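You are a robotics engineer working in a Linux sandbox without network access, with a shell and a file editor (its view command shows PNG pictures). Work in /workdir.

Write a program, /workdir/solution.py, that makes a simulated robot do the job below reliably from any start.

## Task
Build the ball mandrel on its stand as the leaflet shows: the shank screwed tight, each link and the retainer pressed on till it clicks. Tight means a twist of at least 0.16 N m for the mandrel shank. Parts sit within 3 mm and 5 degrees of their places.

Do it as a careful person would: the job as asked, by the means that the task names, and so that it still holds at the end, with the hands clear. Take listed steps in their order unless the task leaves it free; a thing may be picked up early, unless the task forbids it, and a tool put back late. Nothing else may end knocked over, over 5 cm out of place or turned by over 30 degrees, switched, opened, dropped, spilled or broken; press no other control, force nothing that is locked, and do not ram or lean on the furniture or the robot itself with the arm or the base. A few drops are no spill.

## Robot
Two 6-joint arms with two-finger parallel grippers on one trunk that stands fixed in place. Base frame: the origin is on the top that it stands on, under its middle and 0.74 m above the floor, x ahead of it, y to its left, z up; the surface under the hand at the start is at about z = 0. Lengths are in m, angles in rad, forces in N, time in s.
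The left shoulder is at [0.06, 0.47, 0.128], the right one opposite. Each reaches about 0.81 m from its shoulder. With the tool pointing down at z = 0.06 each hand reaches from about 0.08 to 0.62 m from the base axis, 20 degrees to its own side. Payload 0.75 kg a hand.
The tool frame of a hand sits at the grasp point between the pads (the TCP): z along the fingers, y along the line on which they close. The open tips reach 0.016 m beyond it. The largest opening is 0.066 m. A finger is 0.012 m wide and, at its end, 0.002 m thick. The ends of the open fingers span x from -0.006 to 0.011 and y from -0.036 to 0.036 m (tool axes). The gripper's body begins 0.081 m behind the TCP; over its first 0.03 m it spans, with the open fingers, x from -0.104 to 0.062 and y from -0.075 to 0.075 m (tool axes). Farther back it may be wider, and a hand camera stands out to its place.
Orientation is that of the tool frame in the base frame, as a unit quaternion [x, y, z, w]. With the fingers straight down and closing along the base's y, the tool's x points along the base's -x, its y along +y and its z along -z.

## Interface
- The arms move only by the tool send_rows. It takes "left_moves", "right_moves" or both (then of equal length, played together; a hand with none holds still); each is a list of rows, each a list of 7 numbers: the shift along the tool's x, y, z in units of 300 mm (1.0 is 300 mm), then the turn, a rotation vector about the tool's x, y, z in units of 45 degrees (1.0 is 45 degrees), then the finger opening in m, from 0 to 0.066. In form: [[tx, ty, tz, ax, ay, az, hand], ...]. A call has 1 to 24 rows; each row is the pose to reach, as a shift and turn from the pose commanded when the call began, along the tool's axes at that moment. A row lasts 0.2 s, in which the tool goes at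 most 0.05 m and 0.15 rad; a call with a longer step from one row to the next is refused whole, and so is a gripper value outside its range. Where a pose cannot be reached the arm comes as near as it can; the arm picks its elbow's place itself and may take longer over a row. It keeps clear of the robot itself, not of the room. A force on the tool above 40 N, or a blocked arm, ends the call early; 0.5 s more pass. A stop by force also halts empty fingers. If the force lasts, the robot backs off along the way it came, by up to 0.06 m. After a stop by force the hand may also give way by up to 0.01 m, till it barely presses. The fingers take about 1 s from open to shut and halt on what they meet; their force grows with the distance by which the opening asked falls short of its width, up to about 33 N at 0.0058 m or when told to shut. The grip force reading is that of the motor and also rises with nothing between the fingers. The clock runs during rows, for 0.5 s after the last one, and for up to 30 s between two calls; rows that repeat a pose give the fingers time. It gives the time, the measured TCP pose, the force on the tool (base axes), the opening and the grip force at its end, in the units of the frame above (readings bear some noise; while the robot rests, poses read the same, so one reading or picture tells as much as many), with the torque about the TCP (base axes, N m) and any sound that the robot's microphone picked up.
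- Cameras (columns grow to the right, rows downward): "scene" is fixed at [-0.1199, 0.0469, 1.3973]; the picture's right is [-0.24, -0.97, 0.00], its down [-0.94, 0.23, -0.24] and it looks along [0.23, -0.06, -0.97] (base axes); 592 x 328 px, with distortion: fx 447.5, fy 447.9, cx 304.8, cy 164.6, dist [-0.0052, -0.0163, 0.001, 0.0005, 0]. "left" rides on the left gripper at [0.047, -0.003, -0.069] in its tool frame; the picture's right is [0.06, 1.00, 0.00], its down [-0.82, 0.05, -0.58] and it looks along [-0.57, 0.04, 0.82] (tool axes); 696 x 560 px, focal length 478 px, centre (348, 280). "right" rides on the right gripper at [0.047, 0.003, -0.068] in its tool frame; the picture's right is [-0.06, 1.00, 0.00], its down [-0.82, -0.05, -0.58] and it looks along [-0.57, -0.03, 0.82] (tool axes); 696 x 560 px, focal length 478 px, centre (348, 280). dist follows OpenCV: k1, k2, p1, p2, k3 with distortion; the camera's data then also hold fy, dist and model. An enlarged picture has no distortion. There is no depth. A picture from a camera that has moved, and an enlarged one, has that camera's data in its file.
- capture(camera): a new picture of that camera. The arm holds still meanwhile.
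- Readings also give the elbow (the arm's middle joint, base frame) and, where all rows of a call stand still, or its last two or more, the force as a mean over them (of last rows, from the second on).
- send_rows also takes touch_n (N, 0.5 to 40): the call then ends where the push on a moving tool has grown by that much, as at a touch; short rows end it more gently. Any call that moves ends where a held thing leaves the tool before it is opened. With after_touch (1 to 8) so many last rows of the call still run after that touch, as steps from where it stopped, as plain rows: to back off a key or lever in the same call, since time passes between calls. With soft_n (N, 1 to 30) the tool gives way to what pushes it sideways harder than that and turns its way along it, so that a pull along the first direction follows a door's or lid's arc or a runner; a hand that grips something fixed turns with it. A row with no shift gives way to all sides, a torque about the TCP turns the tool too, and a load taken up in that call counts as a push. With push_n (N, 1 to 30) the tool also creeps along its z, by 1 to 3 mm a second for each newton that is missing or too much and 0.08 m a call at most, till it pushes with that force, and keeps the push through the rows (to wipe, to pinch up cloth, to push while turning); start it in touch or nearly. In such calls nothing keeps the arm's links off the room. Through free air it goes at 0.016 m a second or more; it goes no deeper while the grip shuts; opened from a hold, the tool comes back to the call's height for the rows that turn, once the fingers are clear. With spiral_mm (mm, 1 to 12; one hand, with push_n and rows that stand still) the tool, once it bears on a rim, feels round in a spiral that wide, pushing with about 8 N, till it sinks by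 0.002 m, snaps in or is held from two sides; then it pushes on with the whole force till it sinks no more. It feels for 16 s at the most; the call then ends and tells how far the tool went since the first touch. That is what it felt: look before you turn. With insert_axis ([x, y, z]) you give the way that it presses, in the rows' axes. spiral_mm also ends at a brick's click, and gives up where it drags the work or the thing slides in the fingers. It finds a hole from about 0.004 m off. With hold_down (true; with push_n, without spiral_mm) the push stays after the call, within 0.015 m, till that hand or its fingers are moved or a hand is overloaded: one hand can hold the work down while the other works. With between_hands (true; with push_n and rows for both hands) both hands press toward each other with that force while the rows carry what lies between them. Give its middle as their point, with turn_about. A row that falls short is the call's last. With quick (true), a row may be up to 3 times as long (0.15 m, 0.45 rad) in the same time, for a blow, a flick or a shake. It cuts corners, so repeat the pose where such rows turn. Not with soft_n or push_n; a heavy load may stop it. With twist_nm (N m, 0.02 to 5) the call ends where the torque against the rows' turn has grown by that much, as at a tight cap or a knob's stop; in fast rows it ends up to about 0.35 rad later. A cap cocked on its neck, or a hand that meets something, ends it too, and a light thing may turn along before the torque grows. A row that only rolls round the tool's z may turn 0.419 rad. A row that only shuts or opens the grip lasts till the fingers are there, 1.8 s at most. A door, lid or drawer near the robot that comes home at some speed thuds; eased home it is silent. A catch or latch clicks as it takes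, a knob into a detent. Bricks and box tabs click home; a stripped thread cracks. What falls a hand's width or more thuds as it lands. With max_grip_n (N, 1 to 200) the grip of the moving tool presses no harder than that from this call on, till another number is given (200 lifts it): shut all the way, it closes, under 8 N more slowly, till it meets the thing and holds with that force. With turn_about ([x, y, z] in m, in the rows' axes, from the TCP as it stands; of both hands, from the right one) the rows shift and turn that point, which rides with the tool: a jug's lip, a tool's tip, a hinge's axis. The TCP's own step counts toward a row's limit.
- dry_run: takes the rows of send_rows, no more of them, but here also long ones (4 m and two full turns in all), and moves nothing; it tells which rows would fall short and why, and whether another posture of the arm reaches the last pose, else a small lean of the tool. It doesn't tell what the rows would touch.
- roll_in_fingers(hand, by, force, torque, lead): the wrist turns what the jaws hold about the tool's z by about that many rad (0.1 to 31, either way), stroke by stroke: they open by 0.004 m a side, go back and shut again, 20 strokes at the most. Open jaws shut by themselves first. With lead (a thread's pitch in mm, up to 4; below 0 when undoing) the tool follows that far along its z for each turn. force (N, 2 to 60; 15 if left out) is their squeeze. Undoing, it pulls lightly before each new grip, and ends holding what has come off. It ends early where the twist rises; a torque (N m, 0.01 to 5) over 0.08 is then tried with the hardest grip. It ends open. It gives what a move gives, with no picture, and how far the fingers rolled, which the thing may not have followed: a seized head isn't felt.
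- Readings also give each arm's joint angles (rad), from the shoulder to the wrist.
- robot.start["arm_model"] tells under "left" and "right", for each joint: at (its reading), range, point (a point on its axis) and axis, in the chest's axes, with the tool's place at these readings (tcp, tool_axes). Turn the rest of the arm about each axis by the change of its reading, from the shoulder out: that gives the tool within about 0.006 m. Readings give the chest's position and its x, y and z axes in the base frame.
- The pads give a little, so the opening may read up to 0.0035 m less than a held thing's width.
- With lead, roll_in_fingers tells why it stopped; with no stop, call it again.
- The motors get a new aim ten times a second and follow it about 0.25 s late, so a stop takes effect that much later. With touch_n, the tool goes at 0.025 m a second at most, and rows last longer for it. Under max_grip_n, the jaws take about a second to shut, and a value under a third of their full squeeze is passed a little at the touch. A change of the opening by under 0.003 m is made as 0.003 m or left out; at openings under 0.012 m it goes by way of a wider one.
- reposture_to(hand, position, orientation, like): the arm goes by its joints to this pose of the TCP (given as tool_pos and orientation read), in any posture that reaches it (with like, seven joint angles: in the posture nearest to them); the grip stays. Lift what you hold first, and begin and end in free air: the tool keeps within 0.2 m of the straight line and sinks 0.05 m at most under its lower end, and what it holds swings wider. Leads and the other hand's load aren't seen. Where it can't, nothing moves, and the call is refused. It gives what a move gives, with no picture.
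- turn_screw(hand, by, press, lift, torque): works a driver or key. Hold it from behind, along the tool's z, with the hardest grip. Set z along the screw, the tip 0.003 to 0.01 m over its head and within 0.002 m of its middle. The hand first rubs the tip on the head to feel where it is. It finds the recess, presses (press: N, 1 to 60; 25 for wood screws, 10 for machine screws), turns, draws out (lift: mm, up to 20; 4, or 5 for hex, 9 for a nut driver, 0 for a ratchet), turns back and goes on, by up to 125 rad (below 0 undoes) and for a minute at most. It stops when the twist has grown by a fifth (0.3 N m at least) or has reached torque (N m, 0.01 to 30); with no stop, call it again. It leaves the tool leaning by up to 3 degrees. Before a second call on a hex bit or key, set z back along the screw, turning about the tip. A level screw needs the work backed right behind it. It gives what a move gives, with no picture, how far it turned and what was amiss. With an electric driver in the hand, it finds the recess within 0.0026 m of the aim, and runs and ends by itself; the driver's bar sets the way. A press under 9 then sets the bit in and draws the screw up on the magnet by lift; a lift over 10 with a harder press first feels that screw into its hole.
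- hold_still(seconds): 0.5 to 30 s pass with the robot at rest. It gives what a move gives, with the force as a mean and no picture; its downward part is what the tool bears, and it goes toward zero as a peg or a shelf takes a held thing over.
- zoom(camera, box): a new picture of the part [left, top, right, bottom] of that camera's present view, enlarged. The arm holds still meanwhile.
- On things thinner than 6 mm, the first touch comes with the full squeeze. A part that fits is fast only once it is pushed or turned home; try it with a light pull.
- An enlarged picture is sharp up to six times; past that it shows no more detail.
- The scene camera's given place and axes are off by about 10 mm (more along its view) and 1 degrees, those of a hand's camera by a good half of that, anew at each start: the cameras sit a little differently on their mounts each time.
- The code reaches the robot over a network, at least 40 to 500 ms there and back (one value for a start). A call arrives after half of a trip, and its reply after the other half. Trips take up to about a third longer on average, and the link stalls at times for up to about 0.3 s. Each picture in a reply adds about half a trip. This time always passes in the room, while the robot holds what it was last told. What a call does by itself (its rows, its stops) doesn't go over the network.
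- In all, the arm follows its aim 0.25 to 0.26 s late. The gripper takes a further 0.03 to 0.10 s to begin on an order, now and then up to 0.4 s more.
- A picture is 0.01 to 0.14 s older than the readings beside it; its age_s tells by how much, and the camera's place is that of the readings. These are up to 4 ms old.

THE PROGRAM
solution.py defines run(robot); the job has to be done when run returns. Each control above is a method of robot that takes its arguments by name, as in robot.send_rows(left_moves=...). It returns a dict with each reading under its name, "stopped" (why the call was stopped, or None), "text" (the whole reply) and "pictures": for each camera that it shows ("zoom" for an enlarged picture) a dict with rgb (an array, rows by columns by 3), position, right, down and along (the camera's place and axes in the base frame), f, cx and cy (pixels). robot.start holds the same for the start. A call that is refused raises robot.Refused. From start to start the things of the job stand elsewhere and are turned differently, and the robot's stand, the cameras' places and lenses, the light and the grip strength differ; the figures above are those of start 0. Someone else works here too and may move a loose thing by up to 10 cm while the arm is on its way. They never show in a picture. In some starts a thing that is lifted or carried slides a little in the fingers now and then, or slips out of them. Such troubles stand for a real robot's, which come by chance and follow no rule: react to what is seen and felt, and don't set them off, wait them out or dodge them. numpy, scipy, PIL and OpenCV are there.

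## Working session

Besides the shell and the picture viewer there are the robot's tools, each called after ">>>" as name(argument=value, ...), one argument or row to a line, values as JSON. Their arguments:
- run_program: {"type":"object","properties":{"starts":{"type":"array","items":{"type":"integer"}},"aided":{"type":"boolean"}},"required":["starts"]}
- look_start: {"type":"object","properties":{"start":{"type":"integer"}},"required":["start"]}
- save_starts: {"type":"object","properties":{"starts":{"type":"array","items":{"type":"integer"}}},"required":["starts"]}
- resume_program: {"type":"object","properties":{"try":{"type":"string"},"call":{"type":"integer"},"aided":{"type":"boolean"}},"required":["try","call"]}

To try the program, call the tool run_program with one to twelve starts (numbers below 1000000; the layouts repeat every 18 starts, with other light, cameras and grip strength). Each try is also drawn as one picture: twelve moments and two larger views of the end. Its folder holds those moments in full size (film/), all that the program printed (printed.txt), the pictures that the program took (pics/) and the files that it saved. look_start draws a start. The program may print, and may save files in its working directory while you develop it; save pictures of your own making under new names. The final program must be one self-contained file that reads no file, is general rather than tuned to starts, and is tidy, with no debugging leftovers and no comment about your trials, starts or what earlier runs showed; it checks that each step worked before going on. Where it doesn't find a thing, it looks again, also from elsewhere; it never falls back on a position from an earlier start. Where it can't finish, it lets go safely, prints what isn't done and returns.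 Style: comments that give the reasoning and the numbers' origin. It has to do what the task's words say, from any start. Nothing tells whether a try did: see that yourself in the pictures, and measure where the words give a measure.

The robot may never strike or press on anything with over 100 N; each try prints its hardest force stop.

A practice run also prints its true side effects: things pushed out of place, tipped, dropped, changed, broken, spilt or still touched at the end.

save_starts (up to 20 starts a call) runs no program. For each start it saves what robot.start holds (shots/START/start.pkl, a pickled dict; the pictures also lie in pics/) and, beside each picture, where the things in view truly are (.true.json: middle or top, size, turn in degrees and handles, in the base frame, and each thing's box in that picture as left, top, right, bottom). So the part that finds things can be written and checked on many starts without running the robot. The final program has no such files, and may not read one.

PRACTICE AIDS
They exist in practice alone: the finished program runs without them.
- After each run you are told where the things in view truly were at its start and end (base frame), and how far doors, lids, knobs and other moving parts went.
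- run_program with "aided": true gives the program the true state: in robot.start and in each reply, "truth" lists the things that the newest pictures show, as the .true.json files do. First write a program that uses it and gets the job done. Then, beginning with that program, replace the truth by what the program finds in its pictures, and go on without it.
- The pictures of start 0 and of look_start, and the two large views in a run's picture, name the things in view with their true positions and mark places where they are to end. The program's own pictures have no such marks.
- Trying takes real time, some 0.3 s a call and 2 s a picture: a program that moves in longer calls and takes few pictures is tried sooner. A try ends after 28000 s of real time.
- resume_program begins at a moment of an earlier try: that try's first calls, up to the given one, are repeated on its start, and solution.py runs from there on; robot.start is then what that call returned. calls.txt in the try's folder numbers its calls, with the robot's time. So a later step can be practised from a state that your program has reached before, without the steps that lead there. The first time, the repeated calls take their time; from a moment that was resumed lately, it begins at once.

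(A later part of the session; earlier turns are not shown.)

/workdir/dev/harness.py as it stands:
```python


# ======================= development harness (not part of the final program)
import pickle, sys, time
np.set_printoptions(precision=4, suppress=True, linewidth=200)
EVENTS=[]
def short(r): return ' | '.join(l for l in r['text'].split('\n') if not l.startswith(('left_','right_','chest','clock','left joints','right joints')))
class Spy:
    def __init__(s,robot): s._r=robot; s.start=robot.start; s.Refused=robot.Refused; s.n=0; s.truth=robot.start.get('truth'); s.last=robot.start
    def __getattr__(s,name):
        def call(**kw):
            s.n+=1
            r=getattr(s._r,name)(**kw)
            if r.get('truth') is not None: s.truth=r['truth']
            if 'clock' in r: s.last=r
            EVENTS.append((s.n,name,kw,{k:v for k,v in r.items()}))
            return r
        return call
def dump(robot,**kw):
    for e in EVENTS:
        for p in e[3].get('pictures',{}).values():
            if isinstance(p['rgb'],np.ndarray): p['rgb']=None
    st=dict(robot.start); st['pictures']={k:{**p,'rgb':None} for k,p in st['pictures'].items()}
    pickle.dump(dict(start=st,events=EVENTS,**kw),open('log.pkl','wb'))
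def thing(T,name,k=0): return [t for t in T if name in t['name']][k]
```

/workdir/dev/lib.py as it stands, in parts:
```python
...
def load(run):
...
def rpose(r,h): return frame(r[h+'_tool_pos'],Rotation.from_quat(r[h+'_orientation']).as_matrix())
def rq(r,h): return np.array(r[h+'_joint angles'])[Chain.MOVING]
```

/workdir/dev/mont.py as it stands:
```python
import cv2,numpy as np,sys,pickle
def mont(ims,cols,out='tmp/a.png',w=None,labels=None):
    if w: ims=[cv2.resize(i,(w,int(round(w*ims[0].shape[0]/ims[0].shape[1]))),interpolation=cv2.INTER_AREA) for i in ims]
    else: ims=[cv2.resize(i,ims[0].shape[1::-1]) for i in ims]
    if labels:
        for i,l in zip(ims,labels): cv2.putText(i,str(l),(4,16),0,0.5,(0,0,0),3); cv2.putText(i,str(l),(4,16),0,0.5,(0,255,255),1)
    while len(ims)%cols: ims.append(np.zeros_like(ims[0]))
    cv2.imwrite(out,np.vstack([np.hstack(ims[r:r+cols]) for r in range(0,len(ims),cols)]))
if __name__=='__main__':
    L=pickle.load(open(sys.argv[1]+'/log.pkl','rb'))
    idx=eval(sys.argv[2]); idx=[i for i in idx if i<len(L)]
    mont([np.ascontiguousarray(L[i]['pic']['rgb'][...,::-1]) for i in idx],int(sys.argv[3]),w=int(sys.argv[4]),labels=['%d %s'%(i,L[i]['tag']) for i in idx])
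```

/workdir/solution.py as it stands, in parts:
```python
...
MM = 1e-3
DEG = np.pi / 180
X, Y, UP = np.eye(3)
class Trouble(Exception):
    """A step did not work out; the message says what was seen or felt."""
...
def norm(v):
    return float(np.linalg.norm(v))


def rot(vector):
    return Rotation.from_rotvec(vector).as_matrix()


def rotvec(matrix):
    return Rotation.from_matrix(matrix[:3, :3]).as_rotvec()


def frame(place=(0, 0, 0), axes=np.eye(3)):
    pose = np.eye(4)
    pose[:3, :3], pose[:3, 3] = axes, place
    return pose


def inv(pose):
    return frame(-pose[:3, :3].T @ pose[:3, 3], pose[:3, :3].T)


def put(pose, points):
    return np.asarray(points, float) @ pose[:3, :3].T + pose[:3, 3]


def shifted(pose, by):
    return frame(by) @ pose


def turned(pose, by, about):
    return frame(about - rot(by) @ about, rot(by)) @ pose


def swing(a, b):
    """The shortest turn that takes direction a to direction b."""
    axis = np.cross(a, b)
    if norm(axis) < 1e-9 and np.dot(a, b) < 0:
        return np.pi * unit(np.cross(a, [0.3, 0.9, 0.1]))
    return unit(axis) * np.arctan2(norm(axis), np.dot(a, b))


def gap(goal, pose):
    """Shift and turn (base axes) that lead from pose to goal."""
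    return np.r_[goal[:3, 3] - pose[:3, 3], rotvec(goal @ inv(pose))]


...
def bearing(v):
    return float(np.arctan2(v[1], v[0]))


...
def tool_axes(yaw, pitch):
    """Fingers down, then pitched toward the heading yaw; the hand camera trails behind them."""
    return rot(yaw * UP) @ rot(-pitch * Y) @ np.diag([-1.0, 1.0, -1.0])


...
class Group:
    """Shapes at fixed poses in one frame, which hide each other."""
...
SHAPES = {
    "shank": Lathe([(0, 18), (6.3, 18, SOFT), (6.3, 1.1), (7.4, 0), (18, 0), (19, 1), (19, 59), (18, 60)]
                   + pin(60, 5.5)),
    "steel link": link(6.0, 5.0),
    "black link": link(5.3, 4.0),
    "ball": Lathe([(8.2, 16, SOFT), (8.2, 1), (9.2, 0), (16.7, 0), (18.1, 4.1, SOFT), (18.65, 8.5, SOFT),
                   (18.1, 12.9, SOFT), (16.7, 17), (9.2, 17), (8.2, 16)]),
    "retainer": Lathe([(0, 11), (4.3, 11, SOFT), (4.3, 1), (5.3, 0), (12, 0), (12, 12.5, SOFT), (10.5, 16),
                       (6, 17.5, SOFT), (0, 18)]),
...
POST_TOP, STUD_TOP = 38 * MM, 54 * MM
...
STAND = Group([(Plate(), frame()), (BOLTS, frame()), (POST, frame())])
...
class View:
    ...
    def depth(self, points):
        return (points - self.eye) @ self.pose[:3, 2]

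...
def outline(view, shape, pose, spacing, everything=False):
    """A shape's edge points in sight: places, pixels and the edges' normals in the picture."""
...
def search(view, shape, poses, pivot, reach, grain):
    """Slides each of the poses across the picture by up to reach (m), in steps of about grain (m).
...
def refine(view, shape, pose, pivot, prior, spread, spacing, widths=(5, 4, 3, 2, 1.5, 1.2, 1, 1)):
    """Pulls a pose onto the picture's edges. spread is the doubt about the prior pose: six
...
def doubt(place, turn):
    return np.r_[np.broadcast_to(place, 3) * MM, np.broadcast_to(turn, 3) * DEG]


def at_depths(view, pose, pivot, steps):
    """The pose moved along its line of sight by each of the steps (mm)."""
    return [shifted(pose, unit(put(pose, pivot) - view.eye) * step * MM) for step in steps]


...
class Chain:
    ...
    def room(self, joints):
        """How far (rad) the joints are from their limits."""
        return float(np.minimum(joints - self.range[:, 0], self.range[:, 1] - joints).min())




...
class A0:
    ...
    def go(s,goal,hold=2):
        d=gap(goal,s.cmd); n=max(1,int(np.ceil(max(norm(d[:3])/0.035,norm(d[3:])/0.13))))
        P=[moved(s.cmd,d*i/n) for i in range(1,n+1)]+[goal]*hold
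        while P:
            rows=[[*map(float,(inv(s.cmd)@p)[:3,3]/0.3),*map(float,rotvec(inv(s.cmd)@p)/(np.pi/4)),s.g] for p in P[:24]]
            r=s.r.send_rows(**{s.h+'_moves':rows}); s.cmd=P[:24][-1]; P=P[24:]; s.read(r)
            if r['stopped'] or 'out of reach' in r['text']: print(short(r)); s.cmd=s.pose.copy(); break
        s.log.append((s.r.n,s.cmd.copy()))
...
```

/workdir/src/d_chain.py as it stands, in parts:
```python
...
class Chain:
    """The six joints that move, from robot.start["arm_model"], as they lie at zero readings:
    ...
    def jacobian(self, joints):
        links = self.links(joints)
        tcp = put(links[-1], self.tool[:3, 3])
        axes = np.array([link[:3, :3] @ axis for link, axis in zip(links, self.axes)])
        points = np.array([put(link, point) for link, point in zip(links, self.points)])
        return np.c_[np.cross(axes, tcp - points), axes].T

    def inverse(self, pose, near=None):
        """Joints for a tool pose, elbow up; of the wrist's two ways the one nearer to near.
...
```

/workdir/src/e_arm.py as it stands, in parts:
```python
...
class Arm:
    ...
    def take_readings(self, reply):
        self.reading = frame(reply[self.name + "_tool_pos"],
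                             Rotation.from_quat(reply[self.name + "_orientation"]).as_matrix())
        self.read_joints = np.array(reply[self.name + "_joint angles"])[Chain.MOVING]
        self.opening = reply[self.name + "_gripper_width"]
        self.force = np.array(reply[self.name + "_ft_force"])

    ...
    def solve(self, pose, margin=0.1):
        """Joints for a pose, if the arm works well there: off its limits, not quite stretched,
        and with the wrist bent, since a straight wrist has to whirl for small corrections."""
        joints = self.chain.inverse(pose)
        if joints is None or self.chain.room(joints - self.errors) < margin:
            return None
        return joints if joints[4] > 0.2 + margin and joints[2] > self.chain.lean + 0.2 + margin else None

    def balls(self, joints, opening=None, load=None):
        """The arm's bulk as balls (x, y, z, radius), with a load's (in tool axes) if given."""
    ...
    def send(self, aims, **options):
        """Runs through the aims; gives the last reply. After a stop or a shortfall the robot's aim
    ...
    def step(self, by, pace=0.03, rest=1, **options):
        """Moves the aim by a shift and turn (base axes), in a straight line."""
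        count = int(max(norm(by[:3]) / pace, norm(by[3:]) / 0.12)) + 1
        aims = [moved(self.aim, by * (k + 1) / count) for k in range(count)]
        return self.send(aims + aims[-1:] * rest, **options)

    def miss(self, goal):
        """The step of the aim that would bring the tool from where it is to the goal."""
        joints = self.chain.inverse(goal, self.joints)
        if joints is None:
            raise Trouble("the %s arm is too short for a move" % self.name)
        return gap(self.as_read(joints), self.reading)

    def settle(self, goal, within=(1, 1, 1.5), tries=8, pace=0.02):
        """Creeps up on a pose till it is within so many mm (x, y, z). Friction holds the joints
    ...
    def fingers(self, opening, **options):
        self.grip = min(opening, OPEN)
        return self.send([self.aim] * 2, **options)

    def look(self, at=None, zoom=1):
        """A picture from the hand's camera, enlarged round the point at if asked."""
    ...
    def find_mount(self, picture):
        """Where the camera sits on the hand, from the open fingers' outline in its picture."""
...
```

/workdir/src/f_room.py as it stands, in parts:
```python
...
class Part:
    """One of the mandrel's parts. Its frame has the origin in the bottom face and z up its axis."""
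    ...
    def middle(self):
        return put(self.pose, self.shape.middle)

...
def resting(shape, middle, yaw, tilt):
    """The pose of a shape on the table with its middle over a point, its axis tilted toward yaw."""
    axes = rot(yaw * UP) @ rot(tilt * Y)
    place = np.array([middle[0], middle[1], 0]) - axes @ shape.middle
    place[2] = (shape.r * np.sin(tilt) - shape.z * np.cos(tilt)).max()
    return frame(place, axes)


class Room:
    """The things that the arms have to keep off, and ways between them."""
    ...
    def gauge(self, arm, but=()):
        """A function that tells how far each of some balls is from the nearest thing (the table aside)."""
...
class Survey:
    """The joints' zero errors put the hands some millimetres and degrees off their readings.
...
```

```bash
cd /workdir && cat >> dev/harness.py <<'E'
def checkpoint(job,name):
    robot=job.robot; job.robot=None
    for a in job.arms: a.robot=None
    pickle.dump((robot.n,job),open('ck_%s.pkl'%name,'wb'))
    job.robot=robot
    for a in job.arms: a.robot=robot
    print('checkpoint',name,'call',robot.n)
def restore(robot,path):
    class U(pickle.Unpickler):
        def find_class(s,m,n): return globals()[n] if n in globals() and isinstance(globals()[n],type) and not m.startswith(('numpy','scipy')) else super().find_class(m,n)
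    n,job=U(open(path,'rb')).load(); job.robot=robot; robot.n=n
    for a in job.arms: a.robot=robot
    return job
import types
_m=types.ModuleType(__name__); 
def _register():
    if __name__ not in sys.modules or not hasattr(sys.modules[__name__],'Arm'):
        _m.__dict__.update(globals()); sys.modules[__name__]=_m
SHOTS=[0]
def snap(tag,view,*things):
    im=(255*(view.rgb[...,::-1]/255.)**0.7).astype('u1').copy()
    for shape,pose in things:
        sp=max(0.4e-3,7*view.depth(pose[:3,3])/view.f)
        for u in outline(view,shape,pose,sp)[1]: cv2.circle(im,tuple(np.round(u*16).astype(int)),14,(0,255,0),-1,cv2.LINE_AA,4)
    SHOTS[0]+=1; cv2.imwrite('s%03d_%s.jpg'%(SHOTS[0],tag.replace(' ','_')),im)
def true_part(t):
    kind={'mandrel ball':'ball','mandrel shank':'shank','steel mandrel link':'steel link','black mandrel link':'black link','blue ball retainer':'retainer'}.get(t['name'])
    return kind and Part(kind,resting(SHAPES[kind],t['centre'],t['yaw']*DEG,t['tilt']*DEG))
def fmt(g): return (np.asarray(g)/doubt(1,1)).round(1)
E
cat > dev/exp2.py <<'E'
STANDS={0:(.293,.029),1:(.292,-.083),2:(.285,-.086),3:(.268,-.068),4:(.077,.065),8:(.30,-.084),9:(.236,.080),10:(.188,-.042),11:(.291,-.07),12:(.287,.026),13:(.25,-.033),14:(.421,-.042),16:(.283,.009),17:(.229,-.046)}
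# height of the pads on the part, pad point along tool z, pitches (best first)
HOLDS={'shank':(22,7,(68,78,58,88)),'steel link':(10,10,(78,88,70,98)),'black link':(10,10,(78,88,70,98)),'ball':(9,11,(30,20,10,0)),'retainer':(9,11,(30,20,10,0))}
SEAT={'shank':60,'steel link':14,'black link':14,'ball':18,'retainer':18}
def hold(kind,yaw,theta):
    h,z,_=HOLDS[kind]; axes=tool_axes(yaw,theta)
    return frame(h*MM*UP-axes@np.array([4,0,z])*MM,axes)
class Job:
    def __init__(s,robot):
        s.robot=robot; s.arms=[Arm(robot,n) for n in ('left','right')]; s.room=Room(s.arms); s.survey=Survey(s.room)
    def other(s,arm): return s.arms[1-s.arms.index(arm)]
    def park(s,arm):
        q=arm.solve(frame([0.27,0.40*arm.side,0.24],tool_axes(-0.3*arm.side,0)))
        if abs(q-arm.joints).max()>0.1 and not s.room.go(arm,q): raise Trouble('park')
    def clear(s,arm,q,opening=None,load=None,but=()):
        b=arm.balls(q,opening,load); return min(s.room.gauge(arm,but)(b).min(),(b[10:,2]-b[10:,3]).min())
    def see_stand(s,view,guess,reach):
        pv=np.array([0,0,.02])
        c=search(view,STAND,[q for y in (-6,0,6) for q in at_depths(view,turned(guess,y*DEG*UP,guess[:3,3]),pv,(-12,0,12))],pv,reach,0.002)
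        return max((refine(view,STAND,k[1],pv,k[1],doubt(20,8),0.002,(8,6,5,4,3,2,1.5,1.2,1,1)) for k in c[:2]),key=lambda f:f.score)
    def calibrate(s,arm):
        s.park(s.other(arm)); t=s.room.stand[:3,3]+0.03*UP; b=bearing(t-arm.chain.shoulder)
        for dy,pitch,d in ((0,0,.22),(60,35,.19),(0,20,.17),(-60,35,.19),(-80,0,.19)):
            R=tool_axes(b+dy*DEG*arm.side,pitch*DEG); q=arm.solve(frame(t-R@put(arm.mount,d*UP),R))
            if q is None or s.clear(arm,q)<0.02 or not s.room.go(arm,q): print('skip',dy,pitch); continue
            v=arm.look(); f=s.see_stand(v,s.room.stand,0.05)
            if f.score>0.6: r=s.survey.add(arm,f.pose)
            print(arm.name,'stand',round(f.score,2),fmt(gap(f.pose,s.room.stand)),(arm.errors/DEG).round(1))
    def pick(s,part):
        opts=[]; opening=min(OPEN,2*part.shape.radius+0.018)
        for arm in s.arms:
            for k,th in enumerate(HOLDS[part.kind][2]):
                for yaw in ([0] if part.tilt>1 else np.arange(-180,180,15)*DEG):
                    g=part.pose@hold(part.kind,yaw,th*DEG); q=arm.solve(g); qa=arm.solve(g@frame(-0.045*UP))
                    if q is None or qa is None: continue
                    c=min(s.clear(arm,x,opening,but=[part]) for x in (q,qa))
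                    if c>0.004: opts.append((k*.3+50*max(0,.02-c)+.2*abs(q[3])+.1*abs(q[5])+2*norm(g[:3,3]-arm.chain.shoulder),arm,th,yaw,q,qa))
        for cost,arm,th,yaw,q,qa in sorted(opts,key=lambda o:o[0])[:4]:
            s.park(s.other(arm)); arm.grip=opening
            if s.room.go(arm,qa,[q]): break
        else: raise Trouble('no grasp')
        print('pick',part.kind,arm.name,th,q.round(2))
        for back in (0.045,0.02):
            arm.settle(part.pose@hold(part.kind,yaw,th*DEG)@frame(-back*UP),(2,2,2))
            v=arm.look(); pv=part.shape.middle
            c=search(v,part.shape,[part.pose],pv,0.015,0.001)
            f=refine(v,part.shape,c[0][1],pv,part.pose,doubt((10,10,2),(1.5,1.5,8)),0.001)
            snap('pre',v,(part.shape,f.pose)); print(' seen',round(f.score,2),fmt(gap(f.pose,part.pose)))
            if f.score<0.4: raise Trouble('not seen')
            m=put(f.pose,pv); lift=m[2]-part.middle[2]
            yw=bearing(f.pose[:3,2]) if part.tilt>1 else bearing(part.pose[:3,0])
            part.pose=shifted(resting(part.shape,m,yw,part.tilt),0*UP)
        g=part.pose@hold(part.kind,yaw,th*DEG)
        ok=arm.settle(g,(1,1,1),pace=0.008); print(' at grasp',ok,fmt(gap(g,arm.pose)))
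        snap('at',arm.look(),(part.shape,part.pose))
        r=arm.fingers(0.0); print(' shut',arm.opening,r[arm.name+'_grasp_force'],short(r),fmt(gap(g,arm.pose)))
        arm.held=Part(part.kind,inv(arm.pose)@part.pose); s.room.loose.remove(part)
        arm.step(np.r_[0,0,.06,0,0,0],pace=.015); s.see_held(arm)
        return arm
    def see_held(s,arm,v=None):
        v=v or arm.look(); h=arm.held; pv=HOLDS[h.kind][0]*MM*UP; P=arm.pose@h.pose; y=arm.pose[:3,1]
        c=search(v,h.shape,[p for a in (-12,-6,0,6,12) for p in at_depths(v,turned(P,a*DEG*y,put(P,pv)),pv,(-4,0,4))],pv,0.008,0.0006)
        f=max((refine(v,h.shape,k[1],pv,k[1],doubt(4,8),0.0007) for k in c[:3]),key=lambda f:f.score)
        new=inv(arm.pose)@f.pose; new=turned(h.pose,swing(h.pose[:3,2],new[:3,2]),np.zeros(3)); new=shifted(new,put(inv(arm.pose)@f.pose,pv)-put(new,pv))
        print(' held',round(f.score,2),'pad pt',(put(new,pv)/MM).round(1),'axis',new[:3,2].round(3),'theta',round(np.arctan2(-new[0,2],-new[2,2])/DEG,1),'w',arm.opening)
        snap('held',v,(h.shape,f.pose))
        if f.score>.4: h.pose=new
    def seat(s):
        st=s.room.stack
        if not st: return shifted(s.room.stand,POST_TOP*UP)
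        return st[-1].pose@frame(SEAT[st[-1].kind]*MM*UP)
    def top(s):
        return max([STUD_TOP]+[p.pose[2,3]+p.shape.height for p in s.room.stack])
    def tool_for(s,arm,place,yaw):
        h=arm.held.pose; R=rot(swing(tool_axes(yaw,np.arctan2(-h[0,2],-h[2,2]))@h[:3,2],UP))@tool_axes(yaw,np.arctan2(-h[0,2],-h[2,2]))
        return frame(place-R@h[:3,3],R)
    def carry(s,arm):
        seat=s.seat()[:3,3]; over=np.r_[seat[:2],s.top()+0.025]; opts=[]
        for yaw in np.arange(-180,180,10)*DEG:
            q,qa=(arm.solve(s.tool_for(arm,p,yaw),0.2) for p in (seat,over))
            if q is None or qa is None: continue
            c=min(s.clear(arm,qa),min(s.room.gauge(arm,s.room.stack)(arm.balls(q)[10:])))
            if c>0.008: opts.append((50*max(0,.03-c)+.3*abs(q[3])+.1*abs(q[5])+max(0,.9-q[4]),yaw,q,qa))
        for cost,yaw,q,qa in sorted(opts,key=lambda o:o[0])[:4]:
            if s.room.go(arm,qa,[q]): print('carry',round(yaw/DEG),q.round(2)); return yaw
        raise Trouble('no place')
    def stack_shape(s):
        st=s.room.stand; return Group(STAND.members+[(p.shape,inv(st)@p.pose) for p in s.room.stack])
    def see_top(s,arm,v):
        v.blockers=v.blockers+[(arm.held.shape,arm.pose@arm.held.pose)] if arm.held else v.blockers
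        sh=s.stack_shape(); pv=(s.top()-0.01)*UP; st=s.room.stand
        c=search(v,sh,at_depths(v,st,pv,(-3,0,3)),pv,0.008,0.0006)
        f=refine(v,sh,c[0][1],pv,st,doubt(3,1),0.0007)
        d=put(f.pose,pv)-put(st,pv); print(' top',round(f.score,2),(d/MM).round(2),'cam',(d@v.pose[:3,:3]/MM).round(2),(rotvec(f.pose@inv(st))/DEG).round(1))
        snap('top',v,(sh,f.pose),*([(arm.held.shape,arm.pose@arm.held.pose)] if arm.held else []))
        return d
    def align(s,arm,yaw):
        d=np.zeros(3); seat=s.seat()[:3,3]
        for h in (0.02,0.004,0.004):
            g=s.tool_for(arm,np.r_[seat[:2],s.top()+h]+d,yaw); n=s.robot.n
            ok=arm.settle(g,(.5,.5,1),pace=.008); print(' hover',h,ok,s.robot.n-n,fmt(gap(g,arm.pose)))
            v=arm.look(); s.see_held(arm,v); d=s.see_top(arm,v)
        return s.tool_for(arm,seat+d,yaw)
    def lower(s,arm,goal,lag=0.006):
        stuck=0
        for i in range(40):
            left=arm.pose[2,3]-goal[2,3]; ask=min(left+0.001,0.002); z=arm.pose[2,3]
            r=arm.step(arm.miss(shifted(goal,(left-ask)*UP)))
            stuck=max(0,stuck+ask-(z-arm.pose[2,3])) if z-arm.pose[2,3]<0.5*ask else 0
            print('   ',fmt(gap(goal,arm.pose)),'lag',fmt(gap(arm.aim,arm.reading))[:3],arm.force,short(r)[:150])
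            if stuck>lag+(0.008 if i<6 else 0) or arm.cut_short: break
def start(robot,k):
    job=Job(robot)
    for a in job.arms: print(a.find_mount(robot.start['pictures'][a.name]),a.mount[:3,3])
    job.room.loose=[p for p in map(true_part,robot.truth) if p]
    t=thing(robot.truth,'leaflet'); job.room.leaflet=frame([*t['centre'][:2],0],rot(t['yaw']*DEG*UP))
    job.room.stand=frame([*STANDS[k],0])
    for a in job.arms: job.calibrate(a)
    return job
def first(job,kind): return [p for p in job.room.loose if p.kind==kind][0]
E
cat > dev/run2.py <<'E'
def run(robot):
    robot=Spy(robot); _register()
    try:
        job=start(robot,0); checkpoint(job,'cal')
        arm=job.pick(first(job,'shank')); checkpoint(job,'picked')
        yaw=job.carry(arm); g=job.align(arm,yaw); job.yaw=yaw; job.g=g; checkpoint(job,'aligned')
        job.lower(arm,g); checkpoint(job,'lowered'); job.see_held(arm)
    finally: dump(robot)
E
cat > dev/mk.sh <<'E'
#!/bin/bash
cd /workdir; cat src/*.py dev/harness.py "$@" > solution.py; python3 -m py_compile solution.py && echo ok
E
chmod +x dev/mk.sh; dev/mk.sh dev/exp2.py dev/run2.py
```

```text
ok
```

>>> run_program(
  starts=[0],
  aided=true,
)

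```text
start 0: the program ran to its end; ended at 119 s after 91 calls; force stops 0; side effects: mdl shank is still touched; picture: runs/007_start0/film.png
truly, at the start (base frame, m): mandrel ball middle [0.378, 0.243, 0.009], turned 76.0 degrees; mandrel ball middle [0.248, 0.221, 0.009], turned -169.0 degrees; mandrel ball middle [0.172, 0.333, 0.009], turned -177.0 degrees; mandrel shank middle [0.141, 0.006, 0.019], turned 127.0 degrees; steel mandrel link middle [0.39, -0.117, 0.01], turned -103.0 degrees; black mandrel link middle [0.383, -0.007, 0.01], turned -112.0 degrees; blue ball retainer middle [0.127, -0.337, 0.009], turned -135.0 degrees; leaflet middle [0.633, 0.098, 0.133], turned -95.0 degrees
truly, at the end (base frame, m): mandrel ball middle [0.378, 0.243, 0.009], turned 76.0 degrees; mandrel ball middle [0.248, 0.221, 0.009], turned -169.0 degrees; mandrel ball middle [0.172, 0.333, 0.009], turned -177.0 degrees; mandrel shank middle [0.289, 0.028, 0.107], turned -39.0 degrees; steel mandrel link middle [0.39, -0.117, 0.01], turned -103.0 degrees; black mandrel link middle [0.383, -0.007, 0.01], turned -112.0 degrees; blue ball retainer middle [0.127, -0.337, 0.009], turned -135.0 degrees; leaflet middle [0.633, 0.098, 0.133], turned -95.0 degrees
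.055  -0.0015 -0.0704]
True [ 0.0529  0.0032 -0.0632]
left stand 0.81 [-24.   -1.2  -1.5  -0.4   4.1   0.8] [-0.   0.1  0.  -3.9 -1.7 -0. ]
left stand 0.85 [-0.4  2.  -0.6 -0.8 -0.4  1.6] [ 0.  -0.1  0.4 -4.  -2.  -1.6]
left stand 0.89 [-0.7  1.4  0.4 -0.3  0.3  0.2] [ 0.1  0.1  0.2 -4.1 -2.  -1.9]
left stand 0.86 [-0.2 -0.2  0.4 -0.1  0.   0.2] [ 0.1  0.2 -0.  -4.2 -1.9 -1.9]
left stand 0.92 [-0.1 -0.4 -0.  -0.2 -0.4 -0.1] [ 0.1  0.4 -0.2 -4.2 -1.8 -2. ]
right stand 0.84 [-6.7 -7.4  0.1 -0.4  2.5 -1.1] [ 1.   0.3 -0.2 -2.1 -1.5  0. ]
right stand 0.81 [ 1.9 -0.9 -0.3 -0.3 -0.2  0.2] [ 1.2  0.2 -0.  -2.2 -1.6  0.5]
right stand 0.92 [-1.4 -0.8  0.1  0.1  0.2 -0.1] [ 1.1  0.4 -0.3 -2.2 -1.5  0.3]
right stand 0.85 [ 0.6  0.4  0.3  0.  -0.  -0. ] [ 1.1  0.4 -0.3 -2.2 -1.5  0.4]
right stand 0.94 [-0.7  1.  -0.2  0.1 -0.2  0. ] [ 1.1  0.5 -0.5 -2.2 -1.4  0.2]
checkpoint cal call 34
pick shank right 68 [ 1.48  0.73  1.2  -0.25  1.51 -0.68]
 seen 0.72 [ 4.4 -1.8 -2.5 -0.  -0.   0.3]
 seen 0.69 [ 0.  -0.3 -2.4 -0.1 -0.1 -0.1]
 at grasp True [-0.7 -0.2  0.5  0.1  0.   0.1]
 shut 0.0376 32.8  [-0.4 -0.5  0.6  0.   0.1  0.2]
 held 0.73 pad pt [3.5 0.  8.7] axis [-0.937  0.002 -0.349] theta 69.6 w 0.0376
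checkpoint picked call 56
carry 140 [ 0.78  0.87  1.18  1.21  1.49 -2.06]
 hover 0.02 True 8 [ 0.4 -0.4  0.9  0.2 -0.1 -0.2]
 held 0.72 pad pt [3.1 0.3 9.2] axis [-0.94   0.005 -0.342] theta 70.0 w 0.0376
 top 0.8 [-2.59  1.42 -0.84] cam [ 0.63 -1.58  2.56] [ 0.2  0.8 -0. ]
 hover 0.004 False 8 [ 0.6  0.5  3.6  0.3 -0.2 -0. ]
 held 0.73 pad pt [3.2 0.3 9.2] axis [-0.94   0.004 -0.341] theta 70.0 w 0.0376
 top 0.73 [-1.75  0.78 -0.46] cam [ 0.56 -0.95  1.63] [-0.2  0.3 -0. ]
 hover 0.004 True 7 [0.1 0.2 0.2 0.1 0.1 0. ]
 held 0.74 pad pt [3.2 0.3 9.2] axis [-0.94   0.004 -0.341] theta 70.0 w 0.0376
 top 0.62 [-1.57  0.73 -0.43] cam [ 0.49 -0.87  1.47] [-0.2  0.1 -0. ]
checkpoint aligned call 84
    [ -0.3   0.  -20.7  -0.2   0.1   0. ] lag [ 3.1  1.8 19.6] [-0.4 -0.6 -8.7] 
    [ -0.5  -0.1 -21.2  -0.3   0.2   0.1] lag [ 2.7  1.8 17.2] [-1.8 -1.4 -7.1] 
    [ -0.5  -0.4 -21.5  -0.3   0.2   0. ] lag [ 2.3  1.6 15.1] [-0.1 -1.4 -6.1] 
    [ -0.6  -0.5 -21.7  -0.3   0.2   0.1] lag [ 1.7  1.2 13. ] [ 2.2  1.3 -7.2] 
    [ -0.6  -0.2 -23.2  -0.   -0.2   0. ] lag [1.3 1.1 9.6] [-6.2 -5.5 -5.9] 
    [ -0.6  -0.2 -23.2  -0.2  -0.    0.1] lag [0.8 1.  7.7] [ 0.1  0.4 -4.6] 
checkpoint lowered call 90
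 held 0.75 pad pt [3.2 0.3 9.2] axis [-0.94   0.004 -0.342] theta 70.0 w 0.0376
```

```bash
cd /workdir && cat > dev/snaps.py <<'E'
import sys,glob,os; from mont import *
d=sorted(glob.glob('/workdir/runs/'+sys.argv[1]+'*'))[0]; pat=sys.argv[2] if len(sys.argv)>2 else '*'
fs=sorted(glob.glob(d+'/s*'+pat+'*.jpg'))
if len(sys.argv)>3: fs=eval('fs['+sys.argv[3]+']')
cols=int(sys.argv[4]) if len(sys.argv)>4 else 4
mont([cv2.imread(f) for f in fs],cols,w=int(sys.argv[5]) if len(sys.argv)>5 else 1600//cols,labels=[os.path.basename(f)[:-4] for f in fs]); print(len(fs))
E
python3 dev/snaps.py 007 '' ':' 4
```

```text
11
```

View /workdir/tmp/a.png

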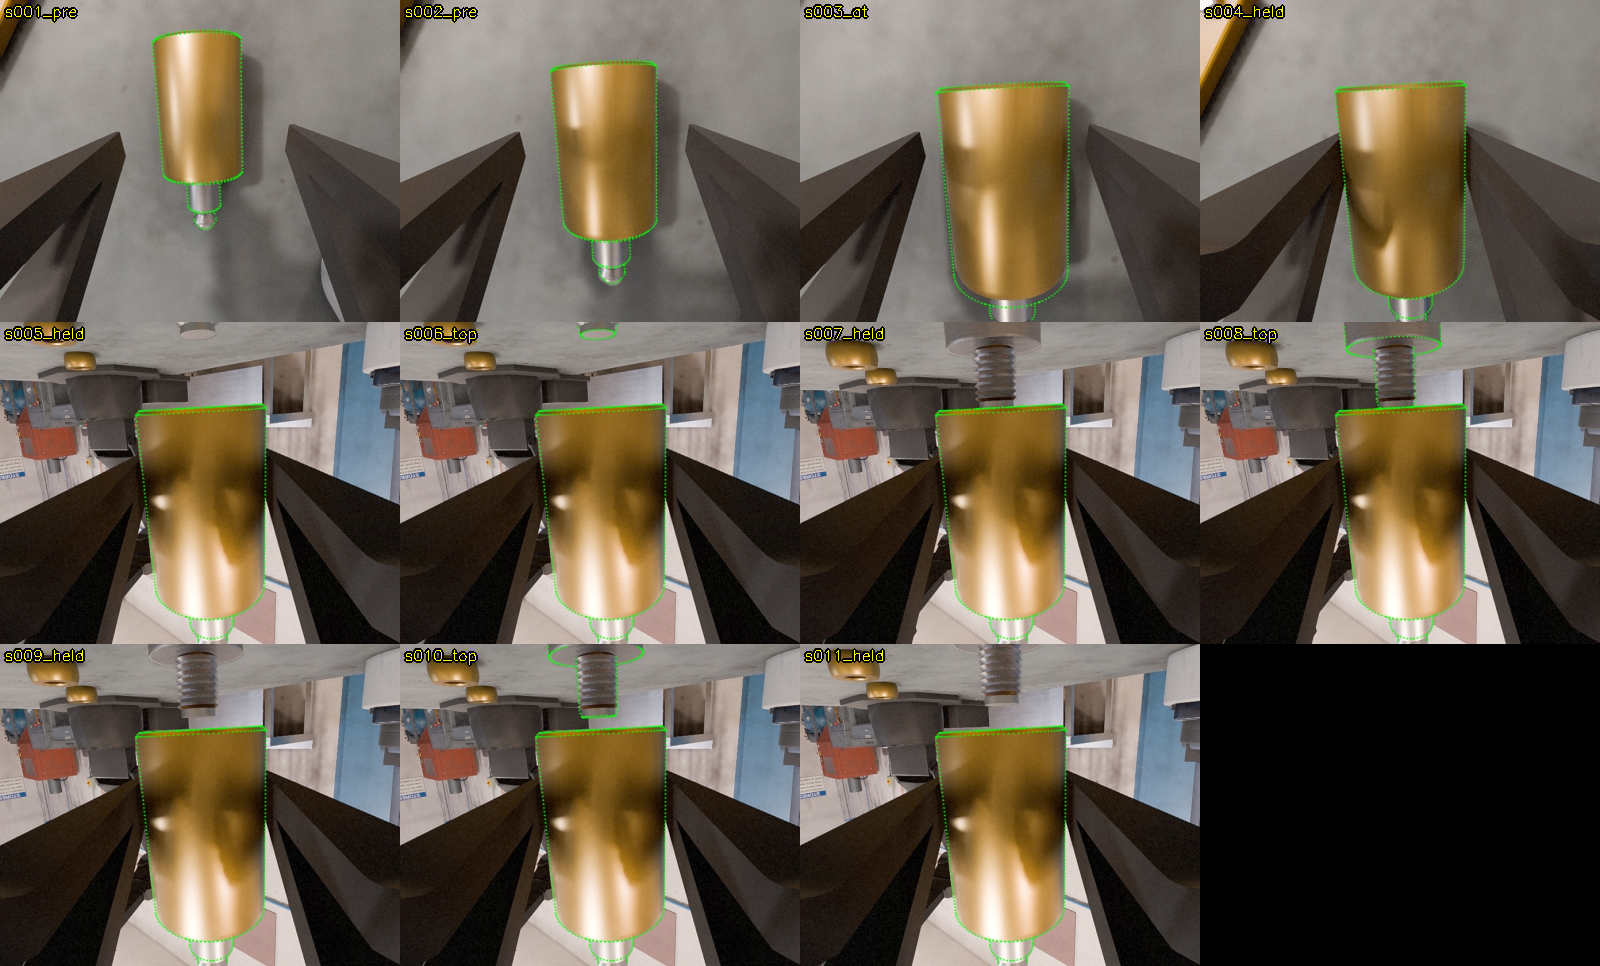

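```bash
cd /workdir && cat > dev/an5.py <<'E'
from lib import *
def series(run,h):
    D=load(run); ch=Chain(D['start']['arm_model'][h],frame(D['start']['chest position'])); aim=rpose(D['start'],h); out=[]
    for n,name,kw,r in D['events']:
        if name=='send_rows' and h+'_moves' in kw:
            w=np.array(kw[h+'_moves'][-1]); aim=aim@frame(w[:3]*.3,rot(w[3:6]*np.pi/4)); q=rq(r,h); P=rpose(r,h)
            qp=ch.inverse(P,q); qa=ch.inverse(aim,q); tau=ch.jacobian(q).T@np.r_[r[h+'_ft_force'],r[h+'_ft_torque']]
            out.append((n,len(kw[h+'_moves']),qa,qp,tau,r,q))
    return out
if __name__=='__main__':
    S=series(sys.argv[1],sys.argv[2]); a,b=int(sys.argv[3]),int(sys.argv[4]); last=None
    for n,k,qa,qp,tau,r,q in S:
        if a<=n<=b and last is not None: print(n,k,'daim',((qa-last[0])*1e3).round(0).astype(int),'dq',((qp-last[1])*1e3).round(0).astype(int),'lag',((qa-qp)*1e3).round(0).astype(int),'tau',tau.round(1))
        last=(qa,qp)
E
python3 dev/an5.py 007 right 38 92
```

```text
38 2 daim [ 0 -3 -2  5 -9 -5] dq [  0  -5   0   4  -9 -11] lag [ -6 -19  -7  13   2  -5] tau [ 0.9  0.1 -2.6  0.  -2.3  0. ]
40 3 daim [-19 -13 105  -5 -95   4] dq [-21 -13  95   0 -95   4] lag [ -4 -19   2   8   2  -5] tau [ 0.8  0.1 -3.4 -0.  -2.8 -0. ]
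41 2 daim [ 2  2  6 -5  1  1] dq [ 0  1 -2  0  5 -1] lag [ -1 -19  10   4  -2  -4] tau [ 0.5  0.1 -2.4  0.1 -2.3 -0. ]
42 2 daim [ 2  1  8 -5 -4  2] dq [ 1 -2  5 -8 -1  3] lag [  0 -17  12   7  -5  -5] tau [ 0.  -0.6 -2.5 -0.1 -1.8 -0. ]
43 2 daim [ 2  2  3  3 -2 -1] dq [ 2 -1  6 -1 -4  3] lag [  0 -13   9  12  -3 -10] tau [-0.  -0.2 -1.7 -0.1 -1.3  0. ]
45 4 daim [-10   5  58   1 -62   3] dq [ -6  -1  59   2 -62   0] lag [-4 -7  9 11 -2 -7] tau [ 0.4 -0.9 -2.3 -0.2 -1.3 -0. ]
46 2 daim [-4  6 -1  0  1  4] dq [ 0  0  4 -1 -2  2] lag [-8 -1  4 12  0 -5] tau [ 0.5 -0.6 -1.6  0.  -0.8 -0. ]
47 2 daim [-4  6 -5  0  3  1] dq [-6  2 -3  1  2 -1] lag [-6  3  1 11  1 -3] tau [-0.3 -0.2  0.1 -0.1  0.3 -0. ]
48 2 daim [ 2  4 -2 -1  1  3] dq [ 0  4 -1  0  6  3] lag [-4  3 -1 10 -4 -3] tau [-0.4  1.   3.4  0.2  2.2 -0. ]
49 2 daim [ 2  0 -2 -1 -5  0] dq [-1  1 -2  0 -4 -3] lag [-2  3 -1 10 -4  0] tau [-0.1  0.2  1.9  0.3  1.7 -0. ]
50 2 daim [ 2 -1  0  0  0  3] dq [ 1  1 -2 -2  2  1] lag [ 0  1  1 11 -6  2] tau [-0.4  0.9  2.9  0.2  2.   0. ]
51 2 daim [ 2 -2  2  1 -2  2] dq [ 0  0 -1  0  0  0] lag [ 2 -1  3 12 -8  3] tau [-0.3  0.6  2.2  0.2  1.5 -0. ]
52 2 daim [ 2 -2  2  1 -2  2] dq [ 0  1 -1  0  1  2] lag [  3  -4   7  13 -11   3] tau [-0.3  0.8  1.6  0.1  1.  -0. ]
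54 2 daim [0 0 0 0 0 0] dq [ 1  0  0  0 -1  4] lag [  3  -4   7  13 -10   0] tau [-0.5 -0.2  1.4 -0.   1.2 -0. ]
55 6 daim [  0 -66 -89  -1 152 -32] dq [  2 -33 -75   1 140 -25] lag [  1 -38  -7  11   1  -8] tau [-0.3  4.5  1.2  0.1 -1.7  0. ]
58 22 daim [ -703   150    45  1451  -128 -1258] dq [ -708   109    46  1440  -128 -1270] lag [ 6  3 -9 23  2  5] tau [ 1.7  1.1  2.  -1.1  1.1 -0. ]
59 2 daim [ 6 11 -6 23 -2 -6] dq [  5  17 -10  24  -3  -1] lag [ 6 -3 -5 21  2  0] tau [ 2.2  2.1  3.4 -1.9  2.  -0. ]
60 2 daim [ 0 -6  4 -1  1 -4] dq [ 1  0  1  0 -1 -3] lag [ 6 -9 -2 20  4 -1] tau [ 0.1  2.1  1.2 -0.9 -0.1  0.1]
61 2 daim [ 0 -6  3 -1  2 -1] dq [ 1  1  7  1  2 -1] lag [  5 -15  -5  18   4  -1] tau [-2.2  3.2  0.  -0.7 -2.1  0. ]
62 2 daim [-1 -6 -4 -2  0  0] dq [ 0 -1  0  0  0  0] lag [  4 -20  -9  16   4  -2] tau [-0.2  4.1  1.8 -1.3 -1.  -0. ]
63 2 daim [-1 -5 -5 -2  0  0] dq [ 0 -1  1  0 -1 -3] lag [  3 -24 -15  14   6   1] tau [-1.1  4.3  1.  -1.  -1.8  0. ]
64 2 daim [-1 -4 -6 -2  1  2] dq [ 0  1 -3  0  2  0] lag [  1 -29 -18  12   6   3] tau [-0.5  5.2  2.4 -1.7 -1.  -0. ]
65 2 daim [-1 -5 -3 -2  0  2] dq [ 0  0 -6 -3 -1  3] lag [  0 -34 -16  12   6   2] tau [-0.3  5.5  2.5 -1.6 -1.2 -0. ]
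66 2 daim [-1 -5  3  1  0 -1] dq [ 0 -1 -1 -1  3  2] lag [ -2 -37 -11  14   3  -1] tau [-1.1  5.7  1.8 -1.7 -2.2 -0. ]
68 4 daim [  2  22  21  12 -17 -39] dq [  0  -2  10   4 -16 -40] lag [  0 -13  -1  22   3   0] tau [-2.6  2.6 -0.2 -0.6 -1.9 -0. ]
69 3 daim [ 2 26  8  8  0  2] dq [ 2  6 14  7 -5 -2] lag [ 0  7 -7 23  8  4] tau [ 0.1  0.8  0.6 -0.5  0.2 -0. ]
70 3 daim [-1 21 -8  1  5  5] dq [ 0 23  5  8  3  0] lag [ -1   5 -19  16  10   8] tau [ 2.   1.6  2.5 -1.4  1.4 -0. ]
71 2 daim [ -1  -2 -13  -7   2   5] dq [  0   4 -23  -1   8  15] lag [-2 -1 -9 11  4 -2] tau [ 2.4  2.   3.2 -1.6  1.9 -0. ]
72 2 daim [ -1  -6  11  -6  -6 -11] dq [ 0 -2  4 -6 -6 -8] lag [-2 -5 -2 11  4 -4] tau [-0.8  1.9  0.3 -0.2 -0.8  0.1]
73 2 daim [ 0 -4  7  0  0 -2] dq [ 0  1 12  0  0 -3] lag [ -2 -10  -7  12   4  -4] tau [-1.6  3.  -0.2 -0.1 -2.1  0. ]
74 2 daim [-1 -5 -5  1  0  1] dq [ 0  0  0  0  0 -3] lag [ -3 -15 -11  12   3   0] tau [-0.7  3.2  1.  -1.  -1.1  0. ]
75 2 daim [ 0 -5 -5  1  0  4] dq [ 0 -1  0 -1 -2  2] lag [ -3 -19 -16  14   5   2] tau [ 0.7  3.9  1.8 -1.  -0.6 -0. ]
77 2 daim [-2 -4 -5  2  4  1] dq [ 0 -1 -4  2 -3  4] lag [ -6 -22 -18  14  11  -1] tau [ 0.3  4.9  2.7 -1.7 -0.6  0. ]
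78 2 daim [-2 -3 -1  0  7 -3] dq [-2  1 -7 -1  8  0] lag [ -6 -26 -12  15  10  -4] tau [ 0.4  5.3  2.7 -1.6 -0.9  0. ]
79 2 daim [-1 -4  6  1 -1 -3] dq [-1  0 -3  0  2  1] lag [ -6 -30  -4  16   6  -8] tau [-2.5  4.8  0.2 -0.8 -2.9  0. ]
80 2 daim [ 0 -5  9  1 -4 -4] dq [ 0 -2  2  0 -2 -2] lag [ -6 -33   3  18   4 -10] tau [-2.3  5.   0.2 -0.7 -3.1  0. ]
81 2 daim [ 0 -3  6  1 -2 -2] dq [ 0 -1  7  0  0 -5] lag [ -5 -35   2  19   2  -7] tau [-3.4  4.9 -0.7 -0.4 -3.9 -0. ]
82 2 daim [ 0 -2 -1  1 -2  3] dq [ 0 -3  4  0 -4 -1] lag [ -5 -34  -4  20   4  -4] tau [-2.6  5.1  0.3 -0.9 -3.  -0. ]
83 2 daim [ 1  1 -5  1  1  3] dq [ 1  0 -2  0  0  2] lag [ -5 -33  -6  21   5  -2] tau [-1.6  5.1  1.1 -1.3 -2.2 -0. ]
85 2 daim [ 0  5 -2  1  0 -3] dq [-1 -1 -1  2  0 -2] lag [ -4 -27  -7  20   4  -3] tau [ 0.1  4.4  2.2 -1.7 -0.7 -0. ]
86 2 daim [ 1  4 -1 -1  0  1] dq [ 0 -1  1  1 -1 -1] lag [ -3 -22  -9  18   6  -1] tau [ 0.6  3.7  2.2 -1.6 -0.2  0. ]
87 2 daim [ 1  4 -2 -2  2  3] dq [ 0  1 -4  0  2  1] lag [ -3 -19  -8  17   6   1] tau [-0.1  3.2  1.8 -1.3 -0.1  0. ]
88 2 daim [ 0  2  1 -2  0  3] dq [ 0 -1  0  0 -1  2] lag [ -2 -16  -7  15   7   2] tau [-0.6  3.6  1.4 -1.  -0.9 -0. ]
89 2 daim [ 0  3  1 -2  1  2] dq [ 0  0 -4  0  6 10] lag [ -2 -13  -3  13   2  -6] tau [ 1.6  3.2  3.  -1.5  0.9  0. ]
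90 2 daim [ 1  0  4 -2 -4 -6] dq [ 0 -2  3  1 -3 -6] lag [ -1 -11  -2  10   1  -6] tau [ 0.   2.3  1.1 -0.6 -0.4 -0. ]
```

```bash
cd /workdir && cat > dev/run3.py <<'E'
def run(robot):
    robot=Spy(robot); _register()
    try:
        job=restore(robot,'/workdir/runs/007_start0/ck_aligned.pkl'); arm=job.arms[1]
        arm.step(np.r_[0,0,.04,0,0,0])
        for i in range(4):
            r=robot.hold_still(seconds=0.5 if i<3 else 3); old=arm.reading; arm.take_readings(r); print('hold',(gap(arm.reading,old)/doubt(1,1)).round(2))
        for i in range(5):
            old=arm.reading; arm.send([arm.aim]*2); print('zero',(gap(arm.reading,old)/doubt(1,1)).round(2))
        p0=arm.reading
        for d in [-2]*16+[2]*16:
            arm.step(np.r_[0,0,d*MM,0,0,0]); print(d,fmt(gap(arm.reading,p0)))
    finally: dump(robot)
E
dev/mk.sh dev/exp2.py dev/run3.py
```

```text
ok
```

>>> resume_program(
  try="007_start0",
  call=84,
  aided=true,
)

```text
start 0: the program ran to its end; ended at 164 s after 42 calls; force stops 0; side effects: mdl shank is still touched; picture: runs/008_start0/film.png
truly, at the start (base frame, m): mandrel ball middle [0.378, 0.243, 0.009], turned 76.0 degrees; mandrel ball middle [0.248, 0.221, 0.009], turned -169.0 degrees; mandrel ball middle [0.172, 0.333, 0.009], turned -177.0 degrees; mandrel shank middle [0.141, 0.006, 0.019], turned 127.0 degrees; steel mandrel link middle [0.39, -0.117, 0.01], turned -103.0 degrees; black mandrel link middle [0.383, -0.007, 0.01], turned -112.0 degrees; blue ball retainer middle [0.127, -0.337, 0.009], turned -135.0 degrees; leaflet middle [0.633, 0.098, 0.133], turned -95.0 degrees
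truly, at the end (base frame, m): mandrel ball middle [0.378, 0.243, 0.009], turned 76.0 degrees; mandrel ball middle [0.248, 0.221, 0.009], turned -169.0 degrees; mandrel ball middle [0.172, 0.333, 0.009], turned -177.0 degrees; mandrel shank middle [0.291, 0.028, 0.141], turned -39.0 degrees; steel mandrel link middle [0.39, -0.117, 0.01], turned -103.0 degrees; black mandrel link middle [0.383, -0.007, 0.01], turned -112.0 degrees; blue ball retainer middle [0.127, -0.337, 0.009], turned -135.0 degrees; leaflet middle [0.633, 0.098, 0.133], turned -95.0 degrees
hold [ 0.4   0.    0.7  -0.06 -0.15  0.01]
hold [0.1 0.2 0.8 0.  0.  0. ]
hold [ 0.1   0.    0.8   0.15 -0.06  0.02]
hold [ 0.1   0.    1.4   0.09 -0.21  0.03]
zero [ 0.    0.    0.4   0.09 -0.03 -0.06]
zero [ 0.   -0.3   0.4  -0.02  0.01  0.15]
zero [ 0.1   0.    0.3   0.09 -0.03 -0.06]
zero [0.1 0.2 0.5 0.  0.  0. ]
zero [0.  0.  0.3 0.  0.  0. ]
-2 [ 0.1 -0.2  0.1  0.1 -0.   0.1]
-2 [-0.2 -0.5 -0.4  0.2 -0.1  0.1]
-2 [-0.1 -0.5 -0.4  0.4 -0.3  0.1]
-2 [-0.1 -0.4 -0.4  0.6 -0.6  0. ]
-2 [-0.7 -1.4 -2.   0.5 -0.5  0.1]
-2 [-0.6 -1.4 -2.5  0.6 -0.6  0. ]
-2 [-0.8 -1.4 -3.   0.6 -0.7  0.1]
-2 [-0.8 -1.5 -3.8  0.7 -0.8  0.1]
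-2 [-1.2 -1.7 -4.8  0.9 -0.9  0. ]
-2 [-1.3 -1.8 -5.6  0.9 -1.   0.1]
-2 [-1.4 -1.8 -6.6  0.9 -1.1  0.1]
-2 [-1.5 -1.9 -6.9  1.  -1.2  0.1]
-2 [-1.  -2.1 -7.8  1.1 -1.2  0.1]
-2 [-0.6 -1.6 -9.6  1.2 -1.4 -0.1]
-2 [ -1.4  -2.3 -11.9   1.   -1.3  -0. ]
-2 [ -1.5  -2.3 -15.    0.8  -1.   -0.1]
2 [ -1.4  -2.2 -15.1   0.9  -1.   -0.2]
2 [ -1.3  -2.2 -15.2   0.8  -1.   -0.1]
2 [ -1.3  -2.2 -15.2   0.6  -1.   -0.3]
2 [ -1.3  -2.2 -15.2   0.5  -0.7  -0.2]
2 [ -1.3  -2.1 -15.1   0.4  -0.6  -0.4]
2 [ -1.2  -1.8 -14.2   0.1  -0.4  -0.3]
2 [ -1.3  -1.9 -13.2   0.   -0.2  -0.3]
2 [ -1.3  -2.  -12.8  -0.   -0.2  -0.3]
2 [ -1.2  -1.7 -11.7  -0.2   0.1  -0.3]
2 [ -1.2  -1.9 -11.2  -0.2   0.1  -0.3]
2 [ -1.5  -2.  -11.1  -0.3   0.2  -0.2]
2 [ -1.6  -2.  -10.3  -0.4   0.3  -0.2]
2 [-1.6 -2.2 -9.7 -0.4  0.4 -0.3]
2 [-1.4 -2.1 -8.7 -0.6  0.5 -0.4]
2 [-1.5 -2.4 -7.3 -0.6  0.6 -0.3]
2 [-1.7 -2.5 -5.  -0.7  0.7 -0.4]
```

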